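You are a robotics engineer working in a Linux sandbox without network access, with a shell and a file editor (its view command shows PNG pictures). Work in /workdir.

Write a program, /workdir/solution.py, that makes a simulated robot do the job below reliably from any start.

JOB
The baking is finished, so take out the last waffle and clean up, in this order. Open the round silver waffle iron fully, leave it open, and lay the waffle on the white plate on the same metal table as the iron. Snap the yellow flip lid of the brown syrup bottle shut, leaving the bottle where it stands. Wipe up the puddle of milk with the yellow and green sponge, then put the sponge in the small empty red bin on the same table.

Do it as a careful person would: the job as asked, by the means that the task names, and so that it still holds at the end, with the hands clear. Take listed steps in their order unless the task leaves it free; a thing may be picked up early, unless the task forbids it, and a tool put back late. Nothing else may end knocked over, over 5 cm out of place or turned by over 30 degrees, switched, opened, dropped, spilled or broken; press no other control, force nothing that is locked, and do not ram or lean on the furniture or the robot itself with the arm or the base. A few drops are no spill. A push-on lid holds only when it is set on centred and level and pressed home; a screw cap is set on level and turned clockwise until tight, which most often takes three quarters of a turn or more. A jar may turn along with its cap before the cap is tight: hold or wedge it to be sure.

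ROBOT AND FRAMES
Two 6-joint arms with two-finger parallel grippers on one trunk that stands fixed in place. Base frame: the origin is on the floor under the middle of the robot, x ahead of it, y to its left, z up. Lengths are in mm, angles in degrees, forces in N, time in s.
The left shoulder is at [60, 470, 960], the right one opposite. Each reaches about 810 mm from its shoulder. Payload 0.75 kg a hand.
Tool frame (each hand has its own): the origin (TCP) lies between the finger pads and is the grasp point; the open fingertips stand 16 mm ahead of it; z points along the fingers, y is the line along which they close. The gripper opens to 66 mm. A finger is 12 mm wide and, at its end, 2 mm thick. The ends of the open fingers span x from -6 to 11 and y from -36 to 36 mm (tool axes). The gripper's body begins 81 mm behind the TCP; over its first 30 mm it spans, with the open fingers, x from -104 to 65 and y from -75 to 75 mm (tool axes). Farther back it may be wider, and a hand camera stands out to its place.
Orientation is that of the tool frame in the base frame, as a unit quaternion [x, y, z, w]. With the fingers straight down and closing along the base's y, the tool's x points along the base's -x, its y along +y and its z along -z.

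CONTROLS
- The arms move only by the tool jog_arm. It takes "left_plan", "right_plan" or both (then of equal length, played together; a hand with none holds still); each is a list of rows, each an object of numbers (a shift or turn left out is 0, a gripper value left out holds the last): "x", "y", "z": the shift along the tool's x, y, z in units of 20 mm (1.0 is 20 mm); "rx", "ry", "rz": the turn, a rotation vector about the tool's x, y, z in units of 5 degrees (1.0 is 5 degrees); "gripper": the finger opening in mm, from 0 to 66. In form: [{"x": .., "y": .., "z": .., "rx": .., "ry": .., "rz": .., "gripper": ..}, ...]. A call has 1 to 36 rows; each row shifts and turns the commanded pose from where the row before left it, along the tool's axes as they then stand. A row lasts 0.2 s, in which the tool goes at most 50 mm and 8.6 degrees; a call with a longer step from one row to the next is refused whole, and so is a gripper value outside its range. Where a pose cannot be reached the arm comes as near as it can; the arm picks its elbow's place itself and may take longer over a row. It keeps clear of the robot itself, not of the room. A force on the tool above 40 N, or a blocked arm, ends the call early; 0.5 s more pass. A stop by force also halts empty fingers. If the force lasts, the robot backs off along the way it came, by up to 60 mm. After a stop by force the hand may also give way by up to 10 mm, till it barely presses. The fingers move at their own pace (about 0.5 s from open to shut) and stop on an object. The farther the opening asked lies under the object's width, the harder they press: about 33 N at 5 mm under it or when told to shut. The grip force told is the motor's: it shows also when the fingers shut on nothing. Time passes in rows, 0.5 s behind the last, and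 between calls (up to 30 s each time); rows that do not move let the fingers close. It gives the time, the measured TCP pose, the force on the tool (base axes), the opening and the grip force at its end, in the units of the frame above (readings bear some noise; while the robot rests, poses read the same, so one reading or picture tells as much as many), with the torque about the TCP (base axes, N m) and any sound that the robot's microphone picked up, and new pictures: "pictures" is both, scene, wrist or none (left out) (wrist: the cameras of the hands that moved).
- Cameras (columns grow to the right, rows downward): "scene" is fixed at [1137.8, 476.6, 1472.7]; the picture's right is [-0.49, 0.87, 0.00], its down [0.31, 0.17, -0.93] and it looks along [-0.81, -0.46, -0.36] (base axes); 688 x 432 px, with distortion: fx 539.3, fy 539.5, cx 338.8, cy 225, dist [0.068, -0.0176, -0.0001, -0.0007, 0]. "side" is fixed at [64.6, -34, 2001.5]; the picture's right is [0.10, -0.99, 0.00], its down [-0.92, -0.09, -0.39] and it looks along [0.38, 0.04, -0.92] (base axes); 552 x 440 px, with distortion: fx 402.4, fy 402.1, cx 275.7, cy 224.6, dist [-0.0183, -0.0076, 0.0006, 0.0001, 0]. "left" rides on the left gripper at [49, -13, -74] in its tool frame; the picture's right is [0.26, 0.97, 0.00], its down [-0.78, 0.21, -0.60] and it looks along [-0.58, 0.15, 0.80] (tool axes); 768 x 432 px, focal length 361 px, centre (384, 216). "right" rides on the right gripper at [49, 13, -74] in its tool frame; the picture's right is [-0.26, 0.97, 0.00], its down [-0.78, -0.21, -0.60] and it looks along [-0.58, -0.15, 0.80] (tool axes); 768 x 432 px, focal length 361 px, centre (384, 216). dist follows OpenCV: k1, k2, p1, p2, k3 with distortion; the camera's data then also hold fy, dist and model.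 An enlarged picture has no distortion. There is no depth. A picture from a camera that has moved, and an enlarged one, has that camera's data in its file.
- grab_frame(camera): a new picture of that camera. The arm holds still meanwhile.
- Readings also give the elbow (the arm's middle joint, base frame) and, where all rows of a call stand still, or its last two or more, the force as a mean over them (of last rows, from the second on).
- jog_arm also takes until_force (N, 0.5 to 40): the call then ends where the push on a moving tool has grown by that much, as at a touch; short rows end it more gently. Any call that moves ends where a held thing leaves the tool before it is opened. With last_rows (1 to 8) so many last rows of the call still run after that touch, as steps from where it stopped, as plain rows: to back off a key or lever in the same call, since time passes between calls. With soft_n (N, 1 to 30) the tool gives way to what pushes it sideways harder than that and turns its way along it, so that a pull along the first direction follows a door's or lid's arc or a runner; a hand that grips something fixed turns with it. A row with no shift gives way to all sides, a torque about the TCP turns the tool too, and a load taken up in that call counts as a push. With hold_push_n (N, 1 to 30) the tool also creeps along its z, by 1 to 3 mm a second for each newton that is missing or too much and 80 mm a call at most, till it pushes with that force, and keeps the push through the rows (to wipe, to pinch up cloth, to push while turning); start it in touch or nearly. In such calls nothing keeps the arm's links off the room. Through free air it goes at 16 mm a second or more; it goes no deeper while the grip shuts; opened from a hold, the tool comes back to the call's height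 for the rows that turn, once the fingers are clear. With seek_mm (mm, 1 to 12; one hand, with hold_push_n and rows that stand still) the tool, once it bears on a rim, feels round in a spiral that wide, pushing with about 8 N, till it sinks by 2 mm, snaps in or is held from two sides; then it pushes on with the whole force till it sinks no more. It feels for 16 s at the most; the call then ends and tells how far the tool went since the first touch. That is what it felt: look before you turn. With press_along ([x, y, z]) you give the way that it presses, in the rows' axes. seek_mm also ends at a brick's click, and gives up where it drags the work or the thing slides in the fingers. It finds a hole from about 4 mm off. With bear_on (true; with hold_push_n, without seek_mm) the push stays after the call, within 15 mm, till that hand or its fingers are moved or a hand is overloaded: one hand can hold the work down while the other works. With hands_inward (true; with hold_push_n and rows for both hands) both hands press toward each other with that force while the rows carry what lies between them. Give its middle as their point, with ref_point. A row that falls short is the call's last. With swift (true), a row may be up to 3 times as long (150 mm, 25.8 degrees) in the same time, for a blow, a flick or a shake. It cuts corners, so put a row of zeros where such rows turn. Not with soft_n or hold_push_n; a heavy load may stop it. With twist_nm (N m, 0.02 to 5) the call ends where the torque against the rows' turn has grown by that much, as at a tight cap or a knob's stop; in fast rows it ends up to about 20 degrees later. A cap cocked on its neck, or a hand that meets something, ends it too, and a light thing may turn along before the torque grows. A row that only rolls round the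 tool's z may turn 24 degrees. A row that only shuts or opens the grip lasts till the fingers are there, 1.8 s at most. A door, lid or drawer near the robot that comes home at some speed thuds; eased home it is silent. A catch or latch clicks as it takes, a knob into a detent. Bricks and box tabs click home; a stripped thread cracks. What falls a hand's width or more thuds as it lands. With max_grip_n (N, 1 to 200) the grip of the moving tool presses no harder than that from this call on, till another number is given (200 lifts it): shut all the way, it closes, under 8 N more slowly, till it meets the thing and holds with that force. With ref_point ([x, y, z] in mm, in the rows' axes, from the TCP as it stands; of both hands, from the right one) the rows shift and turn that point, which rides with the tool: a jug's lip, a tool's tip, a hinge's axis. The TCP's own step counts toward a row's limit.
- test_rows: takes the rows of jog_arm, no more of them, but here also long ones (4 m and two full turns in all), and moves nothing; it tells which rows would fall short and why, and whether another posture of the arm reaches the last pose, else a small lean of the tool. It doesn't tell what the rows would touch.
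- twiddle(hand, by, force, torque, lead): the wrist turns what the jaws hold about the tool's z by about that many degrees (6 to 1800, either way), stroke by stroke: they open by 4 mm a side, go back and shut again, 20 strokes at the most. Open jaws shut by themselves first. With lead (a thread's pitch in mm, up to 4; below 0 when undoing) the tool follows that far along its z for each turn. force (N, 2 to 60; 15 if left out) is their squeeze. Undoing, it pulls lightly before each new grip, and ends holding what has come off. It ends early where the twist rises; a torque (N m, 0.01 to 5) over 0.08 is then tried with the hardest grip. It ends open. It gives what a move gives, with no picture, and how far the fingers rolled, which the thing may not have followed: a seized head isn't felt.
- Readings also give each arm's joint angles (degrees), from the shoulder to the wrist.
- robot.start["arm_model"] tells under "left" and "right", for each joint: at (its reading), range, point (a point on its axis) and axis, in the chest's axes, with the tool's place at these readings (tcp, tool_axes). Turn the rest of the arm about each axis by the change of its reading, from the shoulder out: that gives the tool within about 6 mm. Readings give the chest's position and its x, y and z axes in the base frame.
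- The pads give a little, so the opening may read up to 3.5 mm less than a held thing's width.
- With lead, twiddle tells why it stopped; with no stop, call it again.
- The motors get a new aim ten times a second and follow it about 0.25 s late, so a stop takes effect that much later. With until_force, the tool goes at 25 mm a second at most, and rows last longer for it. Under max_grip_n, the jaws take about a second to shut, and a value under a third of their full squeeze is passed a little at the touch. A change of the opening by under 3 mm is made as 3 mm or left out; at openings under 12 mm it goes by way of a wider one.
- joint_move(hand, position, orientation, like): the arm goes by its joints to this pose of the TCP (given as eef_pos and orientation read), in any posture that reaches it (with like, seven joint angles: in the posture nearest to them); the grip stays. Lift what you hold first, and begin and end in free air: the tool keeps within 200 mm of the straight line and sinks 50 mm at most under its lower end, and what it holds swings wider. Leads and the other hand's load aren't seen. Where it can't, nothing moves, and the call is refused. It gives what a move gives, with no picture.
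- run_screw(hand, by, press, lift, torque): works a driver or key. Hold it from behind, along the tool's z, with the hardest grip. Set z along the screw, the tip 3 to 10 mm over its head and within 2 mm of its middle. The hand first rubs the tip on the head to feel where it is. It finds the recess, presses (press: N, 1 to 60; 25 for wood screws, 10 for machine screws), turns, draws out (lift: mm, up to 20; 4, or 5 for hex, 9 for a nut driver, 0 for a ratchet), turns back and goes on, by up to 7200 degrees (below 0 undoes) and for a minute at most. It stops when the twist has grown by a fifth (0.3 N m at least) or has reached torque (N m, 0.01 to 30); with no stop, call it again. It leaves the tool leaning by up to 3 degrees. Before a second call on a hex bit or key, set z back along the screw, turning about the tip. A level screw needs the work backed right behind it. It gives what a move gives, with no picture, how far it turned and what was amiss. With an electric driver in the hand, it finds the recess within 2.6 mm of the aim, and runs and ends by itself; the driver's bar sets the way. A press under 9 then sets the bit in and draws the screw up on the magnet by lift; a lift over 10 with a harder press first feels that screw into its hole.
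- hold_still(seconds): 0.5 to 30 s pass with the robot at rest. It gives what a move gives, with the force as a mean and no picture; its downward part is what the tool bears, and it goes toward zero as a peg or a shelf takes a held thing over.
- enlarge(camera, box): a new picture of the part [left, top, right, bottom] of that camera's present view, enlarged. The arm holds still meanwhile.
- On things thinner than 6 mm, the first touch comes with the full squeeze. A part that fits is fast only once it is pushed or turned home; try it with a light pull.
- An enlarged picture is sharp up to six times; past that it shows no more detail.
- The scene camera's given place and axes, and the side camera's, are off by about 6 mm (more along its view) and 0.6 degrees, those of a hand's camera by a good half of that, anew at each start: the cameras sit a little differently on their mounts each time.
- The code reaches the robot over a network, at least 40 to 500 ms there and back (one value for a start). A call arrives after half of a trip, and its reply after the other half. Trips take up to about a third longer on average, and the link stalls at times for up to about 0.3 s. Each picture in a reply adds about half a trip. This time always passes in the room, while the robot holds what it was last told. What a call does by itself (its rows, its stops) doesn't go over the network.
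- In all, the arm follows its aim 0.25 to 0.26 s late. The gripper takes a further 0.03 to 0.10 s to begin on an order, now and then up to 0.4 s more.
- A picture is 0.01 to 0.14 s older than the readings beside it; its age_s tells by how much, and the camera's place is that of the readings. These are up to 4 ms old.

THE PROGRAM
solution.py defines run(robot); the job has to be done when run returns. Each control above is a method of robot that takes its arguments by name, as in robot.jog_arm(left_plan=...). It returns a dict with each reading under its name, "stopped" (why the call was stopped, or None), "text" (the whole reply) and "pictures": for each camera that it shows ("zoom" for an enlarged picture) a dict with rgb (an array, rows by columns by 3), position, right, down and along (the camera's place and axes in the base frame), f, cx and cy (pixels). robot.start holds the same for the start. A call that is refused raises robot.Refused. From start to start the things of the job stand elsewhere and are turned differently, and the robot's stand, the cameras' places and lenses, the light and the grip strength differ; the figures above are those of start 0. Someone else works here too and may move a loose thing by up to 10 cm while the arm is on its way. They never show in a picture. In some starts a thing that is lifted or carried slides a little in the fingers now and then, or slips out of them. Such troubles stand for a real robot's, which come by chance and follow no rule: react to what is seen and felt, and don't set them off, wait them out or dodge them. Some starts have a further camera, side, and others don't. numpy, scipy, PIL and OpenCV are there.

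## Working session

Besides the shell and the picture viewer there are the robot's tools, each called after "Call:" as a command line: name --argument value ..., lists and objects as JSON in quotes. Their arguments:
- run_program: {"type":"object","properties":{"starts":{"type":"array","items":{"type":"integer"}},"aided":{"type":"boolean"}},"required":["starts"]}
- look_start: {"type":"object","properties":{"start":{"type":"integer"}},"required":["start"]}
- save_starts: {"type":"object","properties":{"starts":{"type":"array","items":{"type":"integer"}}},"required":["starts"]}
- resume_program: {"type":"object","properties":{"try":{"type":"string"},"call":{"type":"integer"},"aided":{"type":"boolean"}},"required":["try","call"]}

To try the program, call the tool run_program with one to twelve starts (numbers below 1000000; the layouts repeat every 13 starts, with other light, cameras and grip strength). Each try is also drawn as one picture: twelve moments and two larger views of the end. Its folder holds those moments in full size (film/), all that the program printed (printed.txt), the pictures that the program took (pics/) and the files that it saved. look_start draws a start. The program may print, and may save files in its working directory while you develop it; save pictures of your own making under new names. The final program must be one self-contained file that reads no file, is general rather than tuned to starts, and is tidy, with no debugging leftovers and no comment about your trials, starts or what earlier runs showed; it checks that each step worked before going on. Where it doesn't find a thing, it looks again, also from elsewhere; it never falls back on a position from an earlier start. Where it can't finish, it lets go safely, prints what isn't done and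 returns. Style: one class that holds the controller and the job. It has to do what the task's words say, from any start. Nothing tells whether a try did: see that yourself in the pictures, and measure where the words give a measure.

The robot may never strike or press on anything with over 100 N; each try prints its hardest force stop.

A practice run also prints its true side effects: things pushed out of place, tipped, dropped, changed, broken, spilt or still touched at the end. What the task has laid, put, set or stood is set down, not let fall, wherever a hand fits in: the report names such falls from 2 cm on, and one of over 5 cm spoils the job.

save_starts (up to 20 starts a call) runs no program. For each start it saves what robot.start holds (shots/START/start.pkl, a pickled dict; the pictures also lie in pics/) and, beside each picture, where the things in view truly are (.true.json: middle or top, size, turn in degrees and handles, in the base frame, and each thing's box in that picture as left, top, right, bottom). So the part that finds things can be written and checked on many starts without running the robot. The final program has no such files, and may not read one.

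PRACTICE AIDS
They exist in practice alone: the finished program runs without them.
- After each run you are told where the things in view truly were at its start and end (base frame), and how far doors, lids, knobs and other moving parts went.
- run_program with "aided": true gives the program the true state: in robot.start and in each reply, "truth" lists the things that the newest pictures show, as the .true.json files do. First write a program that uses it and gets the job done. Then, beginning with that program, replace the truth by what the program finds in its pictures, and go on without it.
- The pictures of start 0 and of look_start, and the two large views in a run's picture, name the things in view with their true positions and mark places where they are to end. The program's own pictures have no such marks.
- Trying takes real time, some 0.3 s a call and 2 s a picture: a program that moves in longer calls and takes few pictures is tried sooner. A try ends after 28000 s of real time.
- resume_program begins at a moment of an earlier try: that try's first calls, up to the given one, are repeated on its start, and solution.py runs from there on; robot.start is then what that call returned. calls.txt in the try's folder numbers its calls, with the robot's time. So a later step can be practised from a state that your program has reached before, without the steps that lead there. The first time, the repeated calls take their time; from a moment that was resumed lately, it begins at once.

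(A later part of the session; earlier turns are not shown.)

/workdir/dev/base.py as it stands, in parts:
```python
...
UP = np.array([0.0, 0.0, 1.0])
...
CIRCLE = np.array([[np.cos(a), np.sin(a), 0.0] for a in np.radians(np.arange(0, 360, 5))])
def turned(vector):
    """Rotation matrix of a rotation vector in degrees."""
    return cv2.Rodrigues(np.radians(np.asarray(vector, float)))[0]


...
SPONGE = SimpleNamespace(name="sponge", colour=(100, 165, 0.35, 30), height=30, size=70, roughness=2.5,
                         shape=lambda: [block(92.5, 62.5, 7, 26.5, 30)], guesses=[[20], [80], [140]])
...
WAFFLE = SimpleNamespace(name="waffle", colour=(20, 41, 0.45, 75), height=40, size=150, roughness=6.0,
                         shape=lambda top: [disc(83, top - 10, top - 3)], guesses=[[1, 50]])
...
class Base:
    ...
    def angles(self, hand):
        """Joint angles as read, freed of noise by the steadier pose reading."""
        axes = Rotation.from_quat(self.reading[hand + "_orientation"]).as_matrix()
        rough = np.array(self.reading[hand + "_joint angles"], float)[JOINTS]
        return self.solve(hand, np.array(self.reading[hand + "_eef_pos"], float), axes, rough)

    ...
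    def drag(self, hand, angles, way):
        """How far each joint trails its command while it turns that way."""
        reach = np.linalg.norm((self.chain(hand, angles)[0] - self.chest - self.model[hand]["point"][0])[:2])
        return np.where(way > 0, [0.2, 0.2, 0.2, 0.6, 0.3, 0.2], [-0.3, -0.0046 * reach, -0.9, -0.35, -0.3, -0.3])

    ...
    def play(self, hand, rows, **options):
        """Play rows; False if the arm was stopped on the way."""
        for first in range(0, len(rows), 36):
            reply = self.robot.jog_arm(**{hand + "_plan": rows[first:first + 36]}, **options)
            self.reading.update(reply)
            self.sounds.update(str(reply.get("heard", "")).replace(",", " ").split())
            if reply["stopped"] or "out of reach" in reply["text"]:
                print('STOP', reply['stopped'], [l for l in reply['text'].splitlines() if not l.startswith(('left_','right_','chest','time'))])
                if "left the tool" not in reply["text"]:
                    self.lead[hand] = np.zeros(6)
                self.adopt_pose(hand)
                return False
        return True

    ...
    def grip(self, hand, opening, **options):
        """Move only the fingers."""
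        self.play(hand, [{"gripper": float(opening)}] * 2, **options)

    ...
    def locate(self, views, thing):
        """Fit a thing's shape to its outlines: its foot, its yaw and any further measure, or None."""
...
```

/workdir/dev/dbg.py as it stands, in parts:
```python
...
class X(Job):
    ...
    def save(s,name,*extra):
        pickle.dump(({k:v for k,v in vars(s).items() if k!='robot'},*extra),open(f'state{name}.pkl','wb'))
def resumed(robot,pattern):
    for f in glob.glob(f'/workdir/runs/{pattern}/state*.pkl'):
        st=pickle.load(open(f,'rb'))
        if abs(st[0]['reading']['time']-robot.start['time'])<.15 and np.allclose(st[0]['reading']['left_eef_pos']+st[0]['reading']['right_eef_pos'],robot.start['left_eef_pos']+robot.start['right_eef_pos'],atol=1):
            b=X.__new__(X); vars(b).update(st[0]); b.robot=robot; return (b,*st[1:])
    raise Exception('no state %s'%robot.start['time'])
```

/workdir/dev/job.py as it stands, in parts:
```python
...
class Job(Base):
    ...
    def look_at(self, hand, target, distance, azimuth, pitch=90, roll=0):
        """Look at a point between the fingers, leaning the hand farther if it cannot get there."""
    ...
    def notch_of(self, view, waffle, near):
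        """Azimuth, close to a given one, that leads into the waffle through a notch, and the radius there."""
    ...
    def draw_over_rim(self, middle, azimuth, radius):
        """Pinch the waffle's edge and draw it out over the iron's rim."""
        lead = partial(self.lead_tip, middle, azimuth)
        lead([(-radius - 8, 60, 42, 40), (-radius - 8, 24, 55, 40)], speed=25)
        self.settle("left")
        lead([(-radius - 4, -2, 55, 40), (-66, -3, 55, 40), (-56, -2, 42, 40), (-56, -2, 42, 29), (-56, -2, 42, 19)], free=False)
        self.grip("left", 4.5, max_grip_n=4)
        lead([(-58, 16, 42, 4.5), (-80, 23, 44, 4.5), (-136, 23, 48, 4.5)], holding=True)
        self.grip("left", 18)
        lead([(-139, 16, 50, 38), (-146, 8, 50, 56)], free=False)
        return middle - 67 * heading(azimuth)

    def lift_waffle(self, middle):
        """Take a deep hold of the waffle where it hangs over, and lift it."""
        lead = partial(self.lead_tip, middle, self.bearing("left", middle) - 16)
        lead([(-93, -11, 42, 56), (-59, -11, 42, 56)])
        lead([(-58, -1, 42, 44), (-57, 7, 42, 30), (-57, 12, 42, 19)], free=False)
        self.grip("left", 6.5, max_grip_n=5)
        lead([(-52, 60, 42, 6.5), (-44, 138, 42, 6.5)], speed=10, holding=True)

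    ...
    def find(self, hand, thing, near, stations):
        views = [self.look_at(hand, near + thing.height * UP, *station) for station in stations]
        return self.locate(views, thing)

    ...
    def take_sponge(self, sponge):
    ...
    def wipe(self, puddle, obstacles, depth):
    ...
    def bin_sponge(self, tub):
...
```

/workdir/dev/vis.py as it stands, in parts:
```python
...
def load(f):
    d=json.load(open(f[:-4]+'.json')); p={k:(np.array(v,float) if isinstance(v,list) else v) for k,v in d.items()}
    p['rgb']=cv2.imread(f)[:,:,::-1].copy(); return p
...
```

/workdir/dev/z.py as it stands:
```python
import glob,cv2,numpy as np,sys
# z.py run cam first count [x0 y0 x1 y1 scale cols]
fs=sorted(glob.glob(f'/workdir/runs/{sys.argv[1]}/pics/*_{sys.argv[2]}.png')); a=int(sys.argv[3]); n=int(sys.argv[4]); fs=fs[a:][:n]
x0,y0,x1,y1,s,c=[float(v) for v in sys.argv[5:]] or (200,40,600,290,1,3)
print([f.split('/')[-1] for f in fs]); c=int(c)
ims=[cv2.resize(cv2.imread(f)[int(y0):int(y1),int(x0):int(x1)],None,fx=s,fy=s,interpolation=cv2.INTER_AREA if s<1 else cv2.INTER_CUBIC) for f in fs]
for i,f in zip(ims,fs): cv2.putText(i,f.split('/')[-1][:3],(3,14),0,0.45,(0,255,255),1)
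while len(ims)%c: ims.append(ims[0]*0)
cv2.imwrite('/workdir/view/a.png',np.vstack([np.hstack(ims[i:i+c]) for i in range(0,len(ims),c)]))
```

Call:
run_program --starts '[1,3,10,5]' --aided true

```text
start 1: the program ran to its end; ended at 275 s after 167 calls; force stops 0; side effects: sponge was laid on the spill, not wiped over it; picture: runs/028_start1/film.png
truly, at the start (base frame, mm): waffle iron lid middle [480.0, -100.0, 925.0], turned to -0.0 degrees (shut 0.0, open 100.0); side plate middle [419.0, 186.0, 860.0], turned 0.0 degrees; maple flavour bottle flip lid middle [340.0, -164.0, 1037.0], turned to 70.0 degrees (shut 0.0, open 150.0); sponge middle [351.0, -355.0, 866.0]; red bin top [497.0, -321.0, 854.0], turned -166.0 degrees; maple flavour bottle middle [340.0, -180.0, 933.0], turned 0.0 degrees; small bin middle [497.0, -321.0, 878.0], turned -166.0 degrees
truly, at the end (base frame, mm): waffle iron lid middle [647.0, -99.0, 1028.0], turned to 100.0 degrees (shut 0.0, open 100.0); waffle middle [423.0, 186.0, 866.0]; side plate middle [419.0, 186.0, 860.0], turned 0.0 degrees; maple flavour bottle flip lid middle [340.0, -180.0, 1021.0], turned to -0.0 degrees (shut 0.0, open 150.0); sponge middle [351.0, -355.0, 866.0]; red bin top [497.0, -321.0, 854.0], turned -166.0 degrees; maple flavour bottle middle [340.0, -180.0, 933.0], turned 0.0 degrees; waffle iron middle [485.0, -102.0, 876.0], turned -89.0 degrees; small bin middle [497.0, -321.0, 878.0], turned -166.0 degrees; front pull cord middle [608.0, -20.0, 958.0]; rear pull cord middle [612.0, -4.0, 959.0]; browning dial middle [674.0, -98.0, 1013.0], turned to 0.0 degrees (shut 0.0, open 240.0)
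truly, parts that move: waffle iron lid turns from 0 (shut) to 100 (open) degrees: -0 at the start, -0 to 100 on the way, 100 at the end; maple flavour bottle flip lid turns from 0 (shut) to 150 (open) degrees: 70 at the start, -0 to 70 on the way, -0 at the end; browning dial turns from 0 (shut) to 240 (open) degrees: 0 at the start, 0 to 0 on the way, 0 at the end
left [ 0.  -0.2 -0.  -1.8  1.6 -1.4 -1.2  1.6  3.1 -0.1  0.3  0.1] 2140 0.45
right [ 0.  -0.5 -0.1 -1.3 -0.   1.3  0.6 -1.   1.4  0.3  0.   0.1] 2775 0.34
   bottle [ 339.3 -179.4   89.8   67.3] 571 0.86
   sponge [ 350.1 -354.2   66.6] 690 0.98
   bin [ 495.2 -322.8  103.9] 898 0.98
   patch [ 644. -590.] [ 858. -418.] 20772 0.68 True
   patch [ 402. -408.] [858. 102.] 148844 0.8 True
   patch [ 344. -306.] [ 418. -244.] 3600 0.85 True
   patch [576.  84.] [858. 378.] 68352 0.81 True
   patch [352. 122.] [404. 176.] 2296 0.24 True
   patch [462. 136.] [538. 264.] 6604 0.46 True
   plate [416. 180.] 0.84 0.26
   waffle [ 491.5 -107.5   -4.2   54.1] 364 0.96
-85.0 60.0 r -85.9 z 62.3 40.0 0.1
-85.0 24.0 r -85.6 z 21.3 40.0 0.0
-81.0 -2.0 r -79.7 z 5.0 39.6 0.0
-66 -3 r -65.8 z 0.9 40.0 0.1
-56 -2 r -56.8 z 1.7 40.0 0.3
-56 -2 r -56.7 z 1.4 29.2 0.0
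-56 -2 r -56.7 z 1.7 19.2 0.1
-58 16 r -60.7 z 14.7 8.9 3.4
-80 23 r -82.2 z 21.8 8.5 3.6
-136 23 r -138.3 z 22.8 8.5 3.6
-139 16 r -138.8 z 14.5 37.4 0.2
-146 8 r -144.8 z 7.6 55.5 0.0
-93 -11 r -93.2 z -9.7 55.5 0.0
-59 -11 r -58.9 z -12.4 55.5 0.1
-58 -1 r -57.9 z -1.3 45.5 0.0
-57 7 r -58.7 z 7.5 29.6 0.5
-57 12 r -56.6 z 15.1 17.0 0.0
-52 60 r -53.7 z 61.6 7.0 10.3
STOP stopped in row 4 (left hand): the held thing left the tool; the commanded pose is now the measured one ["left joints allow a turn about the tool's z of: [220.0, -130.0]", 'stopped in row 4 (left hand): the held thing left the tool; the commanded pose is now the measured one']
  resync left [  0.8   1.7 -11.1]
-44 138 r -43.8 z 131.5 7.0 4.4
  resync left [-0.8 -1.7 -9.3]
0 170 r -1.3 z 169.4 7.0 4.3
0 125 r -0.5 z 123.7 7.0 4.6
-20 95 r -20.0 z 94.7 7.0 4.5
-44 60 r -44.5 z 59.0 7.0 4.8
-54 30 r -54.0 z 30.1 7.0 4.3
-54 18 r -55.3 z 17.1 7.0 3.8
-58 13 r -57.2 z 12.8 34.0 0.1
-70 14 r -68.3 z 14.5 34.0 0.6
-84 19 r -82.7 z 19.6 34.0 0.0
-98 28 r -99.1 z 26.8 34.0 0.0
-115 70 r -114.7 z 70.1 34.0 0.0
-120 150 r -119.9 z 151.0 65.9 0.0
   waffle [418.6 180.1  -2.9  24.1] 186 0.9
   plate [414. 180.] 0.77 0.29
   bottle [ 339.6 -179.8   90.8   68.7] 250 0.93
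B [ -1.   44.3 196.2] set() 70.0 [[340.0, -180.0, 933.0], 0] [3.8, 4.6, -2.2]
B [ -0.6  -4.6 175.2] {'click'} -0.0 [[340.0, -180.0, 933.0], 0] [13.4, 14.1, 5.0]
B 0 [ -1.   -8.3 173.4] {'click'} -0.0 [[340.0, -181.0, 933.0], 1] [12.9, 13.3, 7.6]
click True
   bottle [ 339.6 -179.5   94.2   -5.9] 168 1.0

start 3: the program ran to its end; ended at 211 s after 153 calls; force stops 0; side effects: sponge was laid on the spill, not wiped over it; picture: runs/028_start3/film.png
truly, at the start (base frame, mm): waffle iron lid middle [480.0, -100.0, 925.0], turned to -0.0 degrees (shut 0.0, open 100.0); side plate middle [414.0, 192.0, 860.0], turned -152.0 degrees; maple flavour bottle flip lid middle [340.0, -164.0, 1037.0], turned to 70.0 degrees (shut 0.0, open 150.0); sponge middle [353.0, -369.0, 866.0]; red bin top [496.0, -324.0, 854.0], turned 2.0 degrees; maple flavour bottle middle [340.0, -180.0, 933.0], turned 0.0 degrees; small bin middle [496.0, -324.0, 878.0], turned 2.0 degrees
truly, at the end (base frame, mm): waffle iron lid middle [648.0, -99.0, 1027.0], turned to 100.0 degrees (shut 0.0, open 100.0); waffle middle [458.0, -84.0, 903.0]; side plate middle [414.0, 192.0, 860.0], turned -152.0 degrees; maple flavour bottle flip lid middle [340.0, -180.0, 1021.0], turned to -0.0 degrees (shut 0.0, open 150.0); sponge middle [353.0, -369.0, 866.0]; red bin top [496.0, -324.0, 854.0], turned 2.0 degrees; maple flavour bottle middle [340.0, -180.0, 933.0], turned 0.0 degrees; waffle iron middle [486.0, -102.0, 876.0], turned -89.0 degrees; small bin middle [496.0, -324.0, 878.0], turned 2.0 degrees; front pull cord middle [615.0, -32.0, 956.0]; rear pull cord middle [615.0, -10.0, 958.0]; browning dial middle [675.0, -98.0, 1012.0], turned to 0.0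 degrees (shut 0.0, open 240.0)
truly, parts that move: waffle iron lid turns from 0 (shut) to 100 (open) degrees: -0 at the start, -0 to 100 on the way, 100 at the end; maple flavour bottle flip lid turns from 0 (shut) to 150 (open) degrees: 70 at the start, -0 to 70 on the way, -0 at the end; browning dial turns from 0 (shut) to 240 (open) degrees: 0 at the start, 0 to 0 on the way, 0 at the end
left [ 0.  -0.2 -0.4 -3.   0.   2.5 -0.3 -0.2  0.7  0.2  0.1  0.1] 2322 0.33
right [ 0.   0.1 -0.5  1.9  0.4  2.7 -2.7 -2.5  0.   0.2 -0.3 -0.1] 2958 0.35
   bottle [ 341.2 -179.2   90.9   69.4] 577 0.94
   sponge [ 357.2 -369.1   -1.7] 597 1.0
   bin [ 499.  -322.8   93.1] 832 0.99
   patch [ 748. -528.] [ 796. -480.] 1920 0.92 True
   patch [ 566. -400.] [858. -22.] 84020 0.8 True
   patch [ 348. -318.] [ 420. -244.] 3976 0.92 True
   patch [ 400. -170.] [682. 102.] 36344 0.75 False
   patch [660. -82.] [858.  78.] 21736 0.88 True
   patch [568.  90.] [858. 356.] 52068 0.83 True
   patch [422. 120.] [522. 294.] 11936 0.54 True
   plate [408. 192.] 0.7 0.26
   waffle [ 493.  -100.6   -6.5   54.1] 388 0.94
-84.0 60.0 r -84.6 z 62.8 40.1 0.0
-84.0 24.0 r -85.1 z 18.6 40.1 0.1
-80.0 -2.0 r -79.3 z 4.4 39.6 0.0
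-66 -3 r -66.5 z 0.1 40.1 0.0
-56 -2 r -57.2 z 1.1 40.1 0.5
-56 -2 r -56.2 z 0.8 29.3 0.0
-56 -2 r -56.6 z 1.0 19.2 0.6
STOP stopped in row 3 (left hand): the held thing left the tool; the commanded pose is now the measured one ["left joints allow a turn about the tool's z of: [260.0, -90.0]", 'stopped in row 3 (left hand): the held thing left the tool; the commanded pose is now the measured one']
  resync left [  1.8  -0.8 -10.9]
-58 16 r -57.6 z 13.3 6.2 3.8
-80 23 r -81.4 z 19.0 6.0 3.9
-136 23 r -137.0 z 19.9 6.0 4.2
-139 16 r -139.9 z 6.4 38.2 0.1
-146 8 r -145.2 z 0.4 56.2 0.0
-93 -11 r -93.5 z -16.6 56.2 0.1
  resync left [-1.6 -0.6 -8.5]
-59 -11 r -56.7 z -4.7 56.2 0.0
-58 -1 r -56.7 z 5.5 43.2 0.1
-57 7 r -57.4 z 11.6 30.0 0.1
-57 12 r -57.4 z 17.4 20.2 0.0
SETBACK the waffle slipped from the fingers
  resync left [0.1 3.1 7.9]
   plate [410. 192.] 0.71 0.23
   bottle [ 341.4 -179.3   90.8   69.5] 244 0.93
B [ -0.   45.4 194.3] set() 70.0 [[340.0, -180.0, 933.0], 0] [13.8, 15.8, 8.4]
B [  3.4  -5.7 179.5] set() 9.9 [[340.0, -180.0, 933.0], 0] [12.5, 14.0, 6.2]
B 0 [  3.3  -9.1 174.4] {'click'} -0.0 [[340.0, -180.0, 933.0], 0] [12.1, 13.8, 6.7]
click True
   bottle [ 341.4 -178.9   93.7   -2.9] 167 1.0

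start 10: the program ran to its end; ended at 226 s after 153 calls; force stops 0; side effects: sponge was laid on the spill, not wiped over it; picture: runs/028_start10/film.png
truly, at the start (base frame, mm): waffle iron lid middle [480.0, -150.0, 925.0], turned to -0.0 degrees (shut 0.0, open 100.0); side plate middle [374.0, 98.0, 860.0], turned 3.0 degrees; maple flavour bottle flip lid middle [340.0, -214.0, 1037.0], turned to 70.0 degrees (shut 0.0, open 150.0); sponge middle [360.0, -397.0, 866.0]; red bin top [505.0, -360.0, 854.0], turned -90.0 degrees; maple flavour bottle middle [340.0, -230.0, 933.0], turned 0.0 degrees; small bin middle [505.0, -360.0, 878.0], turned -90.0 degrees; browning dial middle [490.0, -150.0, 954.0], turned to 0.0 degrees (shut 0.0, open 240.0); skewer fork middle [632.0, 624.0, 871.0], turned -91.0 degrees
truly, at the end (base frame, mm): waffle iron lid middle [647.0, -150.0, 1027.0], turned to 100.0 degrees (shut 0.0, open 100.0); waffle middle [457.0, -134.0, 903.0]; side plate middle [374.0, 98.0, 860.0], turned 3.0 degrees; maple flavour bottle flip lid middle [340.0, -230.0, 1021.0], turned to -0.0 degrees (shut 0.0, open 150.0); sponge middle [360.0, -397.0, 866.0]; red bin top [505.0, -360.0, 854.0], turned -90.0 degrees; maple flavour bottle middle [340.0, -230.0, 933.0], turned 0.0 degrees; waffle iron middle [485.0, -150.0, 876.0], turned -90.0 degrees; small bin middle [505.0, -360.0, 878.0], turned -90.0 degrees; front pull cord middle [608.0, -71.0, 958.0]; rear pull cord middle [613.0, -55.0, 958.0]; browning dial middle [674.0, -150.0, 1012.0], turned to 0.0 degrees (shut 0.0, open 240.0)
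truly, parts that move: waffle iron lid turns from 0 (shut) to 100 (open) degrees: -0 at the start, -0 to 100 on the way, 100 at the end; maple flavour bottle flip lid turns from 0 (shut) to 150 (open) degrees: 70 at the start, -0 to 70 on the way, -0 at the end; browning dial turns from 0 (shut) to 240 (open) degrees: 0 at the start, 0 to 0 on the way, 0 at the end
left [ 0.  -0.5 -0.1 -0.4  1.2 -4.9  3.3 -3.1 -2.4  0.   0.2 -0. ] 2206 0.42
right [-0.   0.3  0.1  0.7  0.8 -1.1  4.2 -3.8 -0.   0.3 -0.2 -0.1] 2899 0.36
   bottle [ 338.1 -228.9   89.2   69.7] 535 0.93
   sponge [ 358.2 -396.6   77.3] 633 1.0
   bin [ 501.9 -358.7    0.1] 831 0.91
   patch [ 802. -534.] [ 858. -462.] 3664 0.66 True
   patch [ 752. -518.] [ 798. -472.] 1764 0.52 True
   patch [ 560. -452.] [858. -78.] 81384 0.69 True
   patch [ 340. -352.] [ 420. -290.] 3748 0.94 True
   patch [ 474. -182.] [678.  -4.] 26224 0.77 False
   patch [ 394. -168.] [472. -76.] 5844 0.8 False
   patch [ 670. -136.] [858.  22.] 21432 0.84 True
   patch [274.  20.] [478. 192.] 24128 0.4 True
   patch [566.  48.] [858. 372.] 51292 0.74 True
   plate [370.  96.] 0.81 0.31
   waffle [ 488.2 -151.6   -3.    55.2] 365 0.96
-86.0 60.0 r -85.3 z 63.2 40.1 0.0
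-86.0 24.0 r -86.5 z 18.2 40.1 0.1
-82.0 -2.0 r -79.5 z 5.4 39.4 0.0
-66 -3 r -64.9 z 1.3 40.1 0.1
-56 -2 r -57.7 z 2.3 40.1 1.0
-56 -2 r -56.8 z 2.0 29.2 0.0
-56 -2 r -57.1 z 1.8 19.0 0.1
-58 16 r -61.4 z 16.2 8.5 3.1
-80 23 r -81.5 z 22.9 8.2 2.2
STOP stopped in row 5 (left hand): the held thing left the tool; the commanded pose is now the measured one ["left joints allow a turn about the tool's z of: [280.0, -70.0]", 'stopped in row 5 (left hand): the held thing left the tool; the commanded pose is now the measured one']
  resync left [ 0.4 -2.3 -9.3]
-136 23 r -137.6 z 20.0 5.4 3.6
-139 16 r -141.9 z 5.4 38.4 0.1
-146 8 r -147.1 z -2.7 56.4 0.0
-93 -11 r -95.7 z -14.2 56.4 0.0
  resync left [ 2.   2.1 -8. ]
-59 -11 r -58.0 z -9.3 56.4 0.1
-58 -1 r -58.1 z 2.1 43.5 0.0
-57 7 r -57.8 z 9.2 30.6 0.2
-57 12 r -59.1 z 15.0 20.4 0.1
SETBACK the waffle slipped from the fingers
   waffle [ 525.3 -186.8    9.1    4.3] 45 1.0
   plate [370.  96.] 0.85 0.25
   bottle [ 338.5 -229.2   88.9   69.7] 248 0.93
B [  1.3  45.7 194.7] set() 70.0 [[340.0, -230.0, 933.0], 0] [13.6, 12.8, 7.7]
B [  0.   -5.1 179.5] set() 9.0 [[340.0, -230.0, 933.0], 0] [13.3, 10.9, 6.0]
B 0 [  2.   -7.9 174.2] {'click'} -0.0 [[340.0, -230.0, 933.0], 0] [12.6, 12.4, 6.0]
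click True
   bottle [ 338.5 -228.8   93.7   -3.1] 169 1.0

start 5: the program ran to its end; ended at 204 s after 151 calls; force stops 0; side effects: sponge was laid on the spill, not wiped over it; picture: runs/028_start5/film.png
truly, at the start (base frame, mm): waffle iron lid middle [480.0, -100.0, 925.0], turned to -0.0 degrees (shut 0.0, open 100.0); side plate middle [395.0, 70.0, 860.0], turned -90.0 degrees; maple flavour bottle flip lid middle [340.0, -164.0, 1037.0], turned to 70.0 degrees (shut 0.0, open 150.0); sponge middle [370.0, -360.0, 866.0]; red bin top [511.0, -323.0, 854.0], turned -177.0 degrees; maple flavour bottle middle [340.0, -180.0, 933.0], turned 0.0 degrees; small bin middle [511.0, -323.0, 878.0], turned -177.0 degrees
truly, at the end (base frame, mm): waffle iron lid middle [653.0, -97.0, 1028.0], turned to 100.0 degrees (shut 0.0, open 100.0); waffle middle [410.0, 25.0, 883.0]; side plate middle [395.0, 70.0, 860.0], turned -90.0 degrees; maple flavour bottle flip lid middle [340.0, -180.0, 1021.0], turned to -0.0 degrees (shut 0.0, open 150.0); sponge middle [370.0, -360.0, 866.0]; red bin top [511.0, -323.0, 854.0], turned -177.0 degrees; maple flavour bottle middle [340.0, -180.0, 933.0], turned 0.0 degrees; waffle iron middle [491.0, -103.0, 877.0], turned -88.0 degrees; small bin middle [511.0, -323.0, 878.0], turned -177.0 degrees; front pull cord middle [612.0, -19.0, 958.0]; rear pull cord middle [613.0, -7.0, 959.0]; browning dial middle [680.0, -96.0, 1013.0], turned to 0.0 degrees (shut 0.0, open 240.0)
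truly, parts that move: waffle iron lid turns from 0 (shut) to 100 (open) degrees: -0 at the start, -0 to 100 on the way, 100 at the end; maple flavour bottle flip lid turns from 0 (shut) to 150 (open) degrees: 70 at the start, -0 to 70 on the way, -0 at the end; browning dial turns from 0 (shut) to 240 (open) degrees: 0 at the start, 0 to 0 on the way, 0 at the end
left [ 0.   0.2 -0.4  3.3 -2.5  0.8  0.  -2.2 -1.9  0.   0.1  0. ] 2131 0.45
right [-0.   0.   0.4 -0.   0.7 -0.3 -1.7  1.2  1.7  0.1 -0.2 -0.1] 2483 0.31
   bottle [ 337.4 -177.4   90.9   68.9] 577 0.93
   sponge [ 368.5 -357.1    0.1] 658 0.95
   bin [ 506.9 -320.6   93.7] 889 0.99
   patch [ 742. -566.] [ 858. -470.] 6676 0.59 True
   patch [ 396. -400.] [858. 102.] 142296 0.77 True
   patch [ 342. -322.] [ 414. -240.] 4528 0.93 True
   patch [422.  40.] [504. 170.] 7684 0.5 True
   patch [312.  54.] [376. 168.] 6460 0.18 True
   patch [566.  88.] [858. 374.] 65116 0.77 True
   plate [396.  78.] 0.83 0.25
   waffle [492.9 -96.7   2.8  55. ] 384 0.95
-85.0 60.0 r -85.4 z 61.5 40.0 0.0
-85.0 24.0 r -85.2 z 19.0 40.0 0.0
-81.0 -2.0 r -79.2 z 5.5 39.6 0.1
-66 -3 r -66.4 z 0.2 40.0 0.1
-56 -2 r -56.7 z 1.0 40.0 0.8
-56 -2 r -56.1 z 1.1 29.2 0.1
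-56 -2 r -56.0 z 1.2 19.1 0.1
-58 16 r -60.0 z 15.9 8.1 2.7
-80 23 r -82.5 z 21.8 7.8 2.8
-136 23 r -137.0 z 23.3 7.8 2.6
-139 16 r -140.2 z 12.3 37.7 0.0
-146 8 r -146.7 z 4.8 55.9 0.1
-93 -11 r -93.6 z -6.8 55.9 0.0
-59 -11 r -58.6 z -13.8 55.9 0.0
-58 -1 r -57.0 z -0.1 43.9 0.1
-57 7 r -57.4 z 7.3 32.0 0.1
-57 12 r -56.9 z 13.0 20.0 0.1
STOP stopped in row 5 (left hand): the held thing left the tool; the commanded pose is now the measured one ["left joints allow a turn about the tool's z of: [210.0, -130.0]", 'stopped in row 5 (left hand): the held thing left the tool; the commanded pose is now the measured one']
SETBACK the waffle slipped from the fingers
  resync left [  0.4   0.2 -17.8]
   waffle [386.1  31.8  -1.4  74.1] 147 0.68
   plate [396.  76.] 0.35 0.22
   bottle [ 338.  -177.3   90.3   68.9] 244 0.96
B [ -1.3  46.8 193.7] set() 70.0 [[340.0, -180.0, 933.0], 0] [-3.9, -2.1, -9.2]
B [ -1.5  -5.2 179.1] set() 7.7 [[340.0, -180.0, 933.0], 0] [12.7, 14.1, 6.5]
B 0 [ -1.6  -8.5 175. ] {'click'} -0.0 [[340.0, -180.0, 933.0], 0] [11.8, 13.9, 7.7]
click True
   bottle [ 338.  -177.    92.1   -2.3] 166 1.0
```

```bash
cd /workdir && cat > dev/rp.py <<'E'
import sys,glob,pickle,re
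for d in sorted(glob.glob('/workdir/runs/'+sys.argv[1])):
    L=open(d+'/calls.txt').read().splitlines(); out=[]
    for f in sorted(glob.glob(d+'/state*.pkl')):
        t=pickle.load(open(f,'rb'))[0]['reading']['time']
        out.append((f[-5],t,[l[:40] for l in L if re.search(r'\b%.1f\b'%t,l[:50])][:2]))
    print(d[14:],out)
E
head -5 runs/028_start10/calls.txt | cut -c1-200; python3 dev/rp.py '028*'
cat > dev/e9.py <<'E'
def run(robot):
    b,V,plate=resumed(robot,'028_*')
    w=b.locate(V,WAFFLE); az,r=b.notch_of(V[1],w,-52)
    b.lift_waffle(b.draw_over_rim(w.foot+40*UP,az,r))
E
cat dev/base.py dev/job.py dev/dbg.py dev/e9.py > solution.py
```

```text
1 1.9 s jog_arm
2 3.1 s hold_still
3 3.2 s grab_frame
4 5.0 s jog_arm
5 6.2 s hold_still
028_start1 [('B', 243.3, ['145 243.3 s jog_arm']), ('S', 274.8, ['166 274.8 s hold_still']), ('W', 157.9, ['97 157.9 s hold_still'])]
028_start10 [('B', 198.3, ['132 198.3 s jog_arm']), ('S', 225.6, ['152 225.6 s hold_still']), ('W', 144.5, ['97 144.5 s hold_still'])]
028_start3 [('B', 185.0, ['132 185.0 s jog_arm']), ('S', 210.9, ['152 210.9 s hold_still']), ('W', 132.8, ['97 132.8 s hold_still'])]
028_start5 [('B', 175.6, ['126 175.6 s jog_arm']), ('S', 203.8, ['150 203.8 s hold_still']), ('W', 129.9, ['95 129.9 s hold_still'])]
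```

Call:
resume_program --try "028_start10" --call 97 --aided true

```text
start 10: the program crashed; ended at 193 s after 44 calls; force stops 0; side effects: sponge was laid on the spill, not wiped over it; picture: runs/029_start10/film.png
truly, at the start (base frame, mm): waffle iron lid middle [480.0, -150.0, 925.0], turned to -0.0 degrees (shut 0.0, open 100.0); side plate middle [374.0, 98.0, 860.0], turned 3.0 degrees; maple flavour bottle flip lid middle [340.0, -214.0, 1037.0], turned to 70.0 degrees (shut 0.0, open 150.0); sponge middle [360.0, -397.0, 866.0]; red bin top [505.0, -360.0, 854.0], turned -90.0 degrees; maple flavour bottle middle [340.0, -230.0, 933.0], turned 0.0 degrees; small bin middle [505.0, -360.0, 878.0], turned -90.0 degrees; browning dial middle [490.0, -150.0, 954.0], turned to 0.0 degrees (shut 0.0, open 240.0); skewer fork middle [632.0, 624.0, 871.0], turned -91.0 degrees
truly, at the end (base frame, mm): waffle iron lid middle [647.0, -150.0, 1028.0], turned to 100.0 degrees (shut 0.0, open 100.0); waffle middle [457.0, -131.0, 904.0]; side plate middle [374.0, 98.0, 860.0], turned 3.0 degrees; maple flavour bottle flip lid middle [340.0, -214.0, 1037.0], turned to 70.0 degrees (shut 0.0, open 150.0); sponge middle [360.0, -397.0, 866.0]; red bin top [505.0, -360.0, 854.0], turned -90.0 degrees; waffle iron middle [485.0, -151.0, 877.0], turned -90.0 degrees; front pull cord middle [608.0, -71.0, 958.0]; rear pull cord middle [613.0, -56.0, 959.0]; maple flavour bottle middle [340.0, -230.0, 933.0], turned 0.0 degrees; lid pull block middle [630.0, -10.0, 868.0], turned -90.0 degrees; browning dial middle [674.0, -150.0, 1013.0], turned to 0.0 degrees (shut 0.0, open 240.0); batter tub middle [708.0, 87.0, 895.0],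 turned -90.0 degrees; small bin middle [505.0, -360.0, 878.0], turned -90.0 degrees; waffle iron cord middle [756.0, -123.0, 862.0]; paper towel middle [755.0, -119.0, 851.0], its own corners [[560.0, 16.0, 851.0], [561.0, -254.0, 851.0], [948.0, -253.0, 850.0], [947.0, 16.0, 854.0]], 100% lying open
truly, parts that move: waffle iron lid turns from 0 (shut) to 100 (open) degrees: -0 at the start, -0 to 100 on the way, 100 at the end; maple flavour bottle flip lid turns from 0 (shut) to 150 (open) degrees: 70 at the start, 70 to 70 on the way, 70 at the end; browning dial turns from 0 (shut) to 240 (open) degrees: 0 at the start, 0 to 0 on the way, 0 at the end
-150.0, 897.0] 904.0 [485.0, -150.0, 876.0]
-85.52847180247004 24 r -86.4 z 18.5 g 40.1 0.1 [491.0, -150.0, 897.0] 904.0 [485.0, -150.0, 876.0]
-81.52847180247004 -2 r -80.0 z 5.9 g 39.4 0.2 [491.0, -150.0, 897.0] 904.0 [485.0, -150.0, 876.0]
-66 -3 r -64.7 z 1.4 g 39.8 0.1 [497.0, -158.0, 897.0] 904.0 [485.0, -151.0, 876.0]
-56 -2 r -55.3 z 1.9 g 40.1 0.8 [499.0, -160.0, 898.0] 905.0 [485.0, -151.0, 876.0]
-56 -2 r -55.6 z 2.2 g 29.2 0.0 [499.0, -161.0, 898.0] 905.0 [485.0, -151.0, 876.0]
-56 -2 r -56.1 z 2.1 g 19.4 0.1 [499.0, -160.0, 898.0] 905.0 [485.0, -151.0, 877.0]
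-58 16 r -59.3 z 15.9 g 8.8 2.8 [497.0, -159.0, 900.0] 915.0 [485.0, -151.0, 877.0]
STOP stopped in row 5 (left hand): the held thing left the tool; the commanded pose is now the measured one ["left joints allow a turn about the tool's z of: [280.0, -70.0]", 'stopped in row 5 (left hand): the held thing left the tool; the commanded pose is now the measured one']
  resync left [  1.9  -0.5 -12.3]
-80 23 r -80.6 z 17.8 g 6.1 4.0 [484.0, -143.0, 900.0] 917.0 [485.0, -151.0, 877.0]
-136 23 r -134.5 z 21.2 g 6.1 4.1 [449.0, -103.0, 907.0] 922.0 [485.0, -151.0, 877.0]
-139 16 r -138.0 z 7.8 g 38.1 0.0 [449.0, -103.0, 906.0] 918.0 [485.0, -151.0, 877.0]
-146 8 r -144.5 z 0.4 g 56.1 0.1 [449.0, -103.0, 906.0] 918.0 [485.0, -151.0, 877.0]
-93 -11 r -90.8 z -9.7 g 56.1 0.0 [449.0, -103.0, 906.0] 918.0 [485.0, -151.0, 877.0]
-59 -11 r -58.6 z -18.5 g 56.1 0.3 [457.0, -133.0, 903.0] 921.0 [485.0, -151.0, 877.0]
-58 -1 r -57.0 z -4.5 g 43.5 0.0 [456.0, -132.0, 904.0] 920.0 [485.0, -151.0, 877.0]
-57 7 r -56.6 z 4.0 g 28.9 0.0 [456.0, -132.0, 904.0] 919.0 [485.0, -151.0, 877.0]
-57 12 r -56.2 z 10.4 g 19.0 0.2 [456.0, -132.0, 904.0] 919.0 [485.0, -151.0, 877.0]
Traceback (most recent call last):
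  File "solution.py", line 744, in run
    b.lift_waffle(b.draw_over_rim(w.foot+40*UP,az,r))
    ~~~~~~~~~~~~~^^^^^^^^^^^^^^^^^^^^^^^^^^^^^^^^^^^^
  File "solution.py", line 639, in lift_waffle
    lead([(-52, 60, 42, 6.5), (-44, 138, 42, 6.5)], speed=10, holding=True)
    ~~~~^^^^^^^^^^^^^^^^^^^^^^^^^^^^^^^^^^^^^^^^^^^^^^^^^^^^^^^^^^^^^^^^^^^
  File "solution.py", line 609, in lead_tip
    raise Setback("the waffle slipped from the fingers")
<run_path>.Setback: the waffle slipped from the fingers
```

```bash
cd /workdir && python3 dev/z.py 029_start10 left -12 12 180 20 640 350 0.8 4
```

```text
['135_left.png', '137_left.png', '141_left.png', '145_left.png', '148_left.png', '151_left.png', '153_left.png', '155_left.png', '158_left.png', '160_left.png', '162_left.png', '164_left.png']
```

View /workdir/view/a.png

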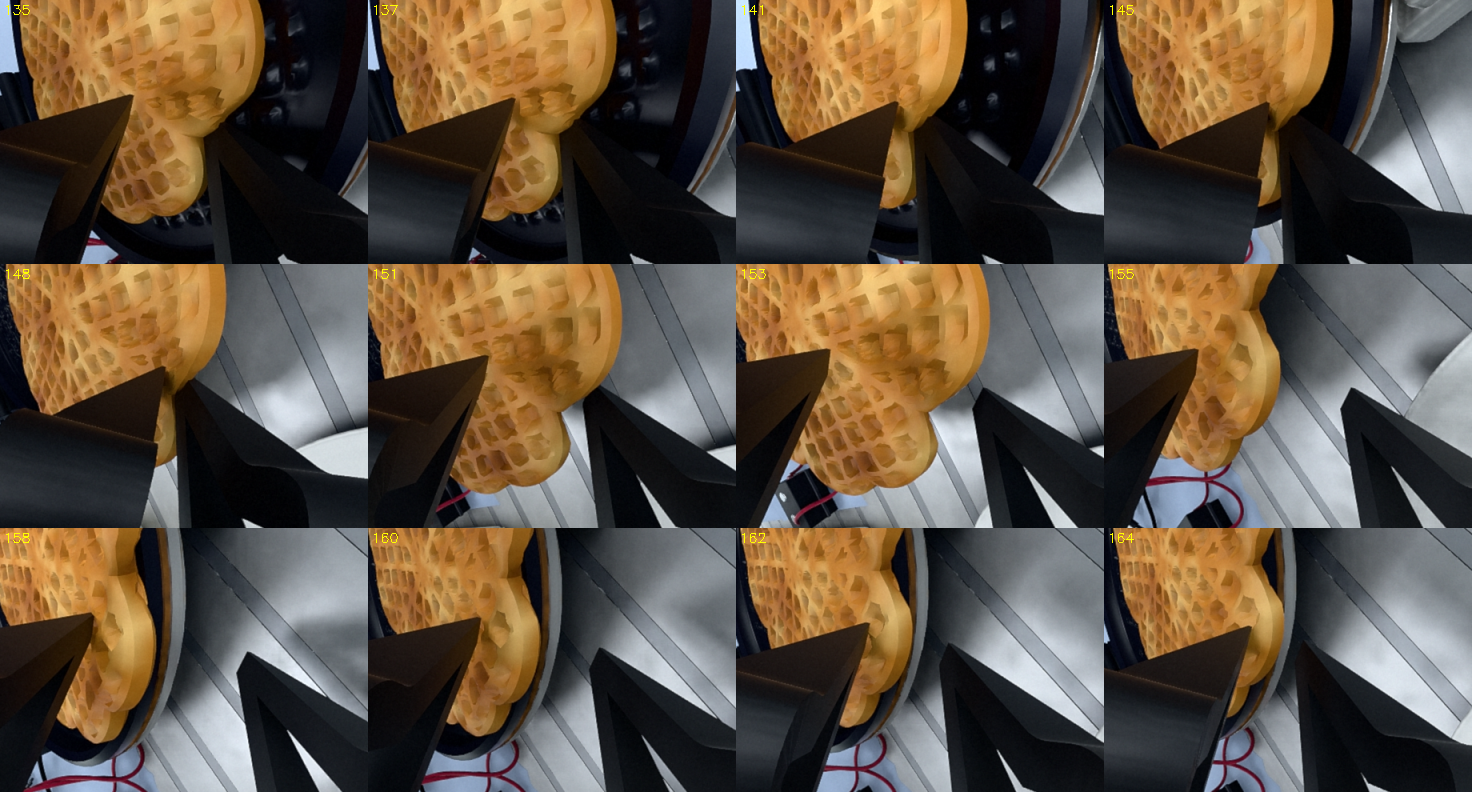

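```bash
cd /workdir && python3 - <<'E'
s=open('dev/base.py').read()
s=s.replace('''                if "left the tool" not in reply["text"]:
                    self.lead[hand] = np.zeros(6)
''','''                self.lead[hand] = np.mean([self.drag(hand, self.angles(hand), way) for way in (1, -1)], 0)
''')
open('dev/base.py','w').write(s)
s=open('dev/job.py').read()
s=s.replace('''        self.grip("left", 4.5, max_grip_n=4)
''','''        for opening in (13, 8.5, 4.5):
            self.grip("left", opening); print(self.reading['left_opening'],self.reading['left_gripper_force'])
''').replace('''        self.grip("left", 6.5, max_grip_n=5)
''','''        for opening in (14, 10, 6.5):
            self.grip("left", opening); print(self.reading['left_opening'],self.reading['left_gripper_force'])
''').replace("(-146, 8, 50, 56)","(-146, 8, 50, 66)").replace("[(-93, -11, 42, 56), (-59, -11, 42, 56)]","[(-93, -9, 42, 66), (-59, -9, 42, 66)]").replace("[(-58, -1, 42, 44), (-57, 7, 42, 30)","[(-58, -1, 42, 48), (-57, 7, 42, 32)")
open('dev/job.py','w').write(s)
E
echo "    b.lay_waffle(plate)" >> dev/e9.py
cat dev/base.py dev/job.py dev/dbg.py dev/e9.py > solution.py
```

```text
(no output)
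```

Call:
resume_program --try "028_start10" --call 97 --aided true

```text
start 10: the program crashed; ended at 174 s after 25 calls; force stops 0; side effects: waffle is still touched; sponge was laid on the spill, not wiped over it; picture: runs/030_start10/film.png
truly, at the start (base frame, mm): waffle iron lid middle [480.0, -150.0, 925.0], turned to -0.0 degrees (shut 0.0, open 100.0); side plate middle [374.0, 98.0, 860.0], turned 3.0 degrees; maple flavour bottle flip lid middle [340.0, -214.0, 1037.0], turned to 70.0 degrees (shut 0.0, open 150.0); sponge middle [360.0, -397.0, 866.0]; red bin top [505.0, -360.0, 854.0], turned -90.0 degrees; maple flavour bottle middle [340.0, -230.0, 933.0], turned 0.0 degrees; small bin middle [505.0, -360.0, 878.0], turned -90.0 degrees; browning dial middle [490.0, -150.0, 954.0], turned to 0.0 degrees (shut 0.0, open 240.0); skewer fork middle [632.0, 624.0, 871.0], turned -91.0 degrees
truly, at the end (base frame, mm): waffle iron lid middle [647.0, -150.0, 1027.0], turned to 100.0 degrees (shut 0.0, open 100.0); waffle middle [495.0, -158.0, 899.0]; side plate middle [374.0, 98.0, 860.0], turned 3.0 degrees; maple flavour bottle flip lid middle [340.0, -214.0, 1037.0], turned to 70.0 degrees (shut 0.0, open 150.0); sponge middle [360.0, -397.0, 866.0]; red bin top [505.0, -360.0, 854.0], turned -90.0 degrees; waffle iron middle [485.0, -151.0, 876.0], turned -90.0 degrees; front pull cord middle [608.0, -71.0, 958.0]; rear pull cord middle [613.0, -55.0, 959.0]; maple flavour bottle middle [340.0, -230.0, 933.0], turned 0.0 degrees; lid pull block middle [630.0, -10.0, 868.0], turned -90.0 degrees; browning dial middle [674.0, -150.0, 1012.0], turned to 0.0 degrees (shut 0.0, open 240.0); small bin middle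 [505.0, -360.0, 878.0], turned -90.0 degrees; paper towel middle [754.0, -119.0, 851.0], its own corners [[560.0, 16.0, 851.0], [561.0, -254.0, 851.0], [948.0, -253.0, 850.0], [947.0, 16.0, 854.0]], 100% lying open; waffle iron cord middle [756.0, -123.0, 862.0]; batter tub middle [708.0, 87.0, 895.0], turned -90.0 degrees
truly, parts that move: waffle iron lid turns from 0 (shut) to 100 (open) degrees: -0 at the start, -0 to 100 on the way, 100 at the end; maple flavour bottle flip lid turns from 0 (shut) to 150 (open) degrees: 70 at the start, 70 to 70 on the way, 70 at the end; browning dial turns from 0 (shut) to 240 (open) degrees: 0 at the start, 0 to 0 on the way, 0 at the end
 40.1 0.1 [491.0, -150.0, 897.0] 904.0 [485.0, -150.0, 876.0]
-85.52847180247004 24 r -85.9 z 18.3 g 40.1 0.1 [491.0, -150.0, 897.0] 904.0 [485.0, -150.0, 876.0]
-81.52847180247004 -2 r -78.6 z 5.1 g 39.4 0.0 [491.0, -150.0, 897.0] 904.0 [485.0, -150.0, 876.0]
-66 -3 r -64.6 z 1.2 g 39.8 0.1 [497.0, -159.0, 897.0] 904.0 [485.0, -151.0, 876.0]
-56 -2 r -57.2 z 2.1 g 40.1 0.5 [499.0, -160.0, 898.0] 905.0 [485.0, -151.0, 877.0]
-56 -2 r -56.3 z 2.1 g 29.2 0.0 [499.0, -161.0, 898.0] 905.0 [485.0, -151.0, 877.0]
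-56 -2 r -56.8 z 2.3 g 19.0 0.3 [499.0, -161.0, 898.0] 905.0 [485.0, -151.0, 877.0]
11.6 2.8
STOP stopped in row 2 (left hand): the held thing left the tool; the commanded pose is now the measured one ["left joints allow a turn about the tool's z of: [280.0, -70.0]", 'stopped in row 2 (left hand): the held thing left the tool; the commanded pose is now the measured one']
9.5 0.8
5.4 8.5
STOP stopped in row 2 (left hand): the held thing left the tool; the commanded pose is now the measured one ["left joints allow a turn about the tool's z of: [280.0, -70.0]", 'stopped in row 2 (left hand): the held thing left the tool; the commanded pose is now the measured one']
STOP stopped in row 1 (left hand): the held thing left the tool; the commanded pose is now the measured one ["left joints allow a turn about the tool's z of: [280.0, -70.0]", 'stopped in row 1 (left hand): the held thing left the tool; the commanded pose is now the measured one']
STOP stopped in row 1 (left hand): the held thing left the tool; the commanded pose is now the measured one ["left joints allow a turn about the tool's z of: [280.0, -70.0]", 'stopped in row 1 (left hand): the held thing left the tool; the commanded pose is now the measured one']
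Traceback (most recent call last):
  File "solution.py", line 745, in run
    b.lift_waffle(b.draw_over_rim(w.foot+40*UP,az,r))
                  ~~~~~~~~~~~~~~~^^^^^^^^^^^^^^^^^^^
  File "solution.py", line 628, in draw_over_rim
    lead([(-58, 16, 42, 4.5), (-80, 23, 44, 4.5), (-136, 23, 48, 4.5)], holding=True)
    ~~~~^^^^^^^^^^^^^^^^^^^^^^^^^^^^^^^^^^^^^^^^^^^^^^^^^^^^^^^^^^^^^^^^^^^^^^^^^^^^^
  File "solution.py", line 612, in lead_tip
    raise Setback("the left hand is blocked")
<run_path>.Setback: the left hand is blocked
```

```bash
cd /workdir && head -22 runs/030_start10/printed.txt | cut -c1-120| tail -15
cat > dev/e11.py <<'E'
def run(robot):
    b,S,cap,sponge,tub,puddle=resumed(robot,'028_*')
    sponge=b.find('right',SPONGE,sponge.foot,[(280,40,85)])
    b.take_sponge(sponge)
    ring=lambda t,pts:t.foot+pts@turned([0,0,t.yaw]).T
    e=np.linspace(-1,1,30)[:,None]
    box=np.vstack([e*[73,0,0]+[0,s*38,0] for s in(1,-1)]+[e*[0,38,0]+[s*73,0,0] for s in(1,-1)])
    obst=np.vstack([ring(tub,box),cap.foot+CIRCLE*[42,30,0]])
    b.wipe(puddle,obst,6)
    V=[b.look_at('right',puddle.mean(0),*s) for s in((300,90,88),(300,50,88),(330,15,88))]
    b.save('D',V,puddle,tub)
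    b.bin_sponge(tub)
    b.find('right',SPONGE,tub.foot,[(280,20,85)])
E
cat dev/base.py dev/job.py dev/dbg.py dev/e11.py > solution.py
```

```text
-56 -2 r -56.8 z 2.3 g 19.0 0.3 [499.0, -161.0, 898.0] 905.0 [485.0, -151.0, 877.0]
11.6 2.8
STOP stopped in row 2 (left hand): the held thing left the tool; the commanded pose is now the measured one ["left joint
9.5 0.8
5.4 8.5
STOP stopped in row 2 (left hand): the held thing left the tool; the commanded pose is now the measured one ["left joint
STOP stopped in row 1 (left hand): the held thing left the tool; the commanded pose is now the measured one ["left joint
STOP stopped in row 1 (left hand): the held thing left the tool; the commanded pose is now the measured one ["left joint
Traceback (most recent call last):
  File "solution.py", line 745, in run
    b.lift_waffle(b.draw_over_rim(w.foot+40*UP,az,r))
```

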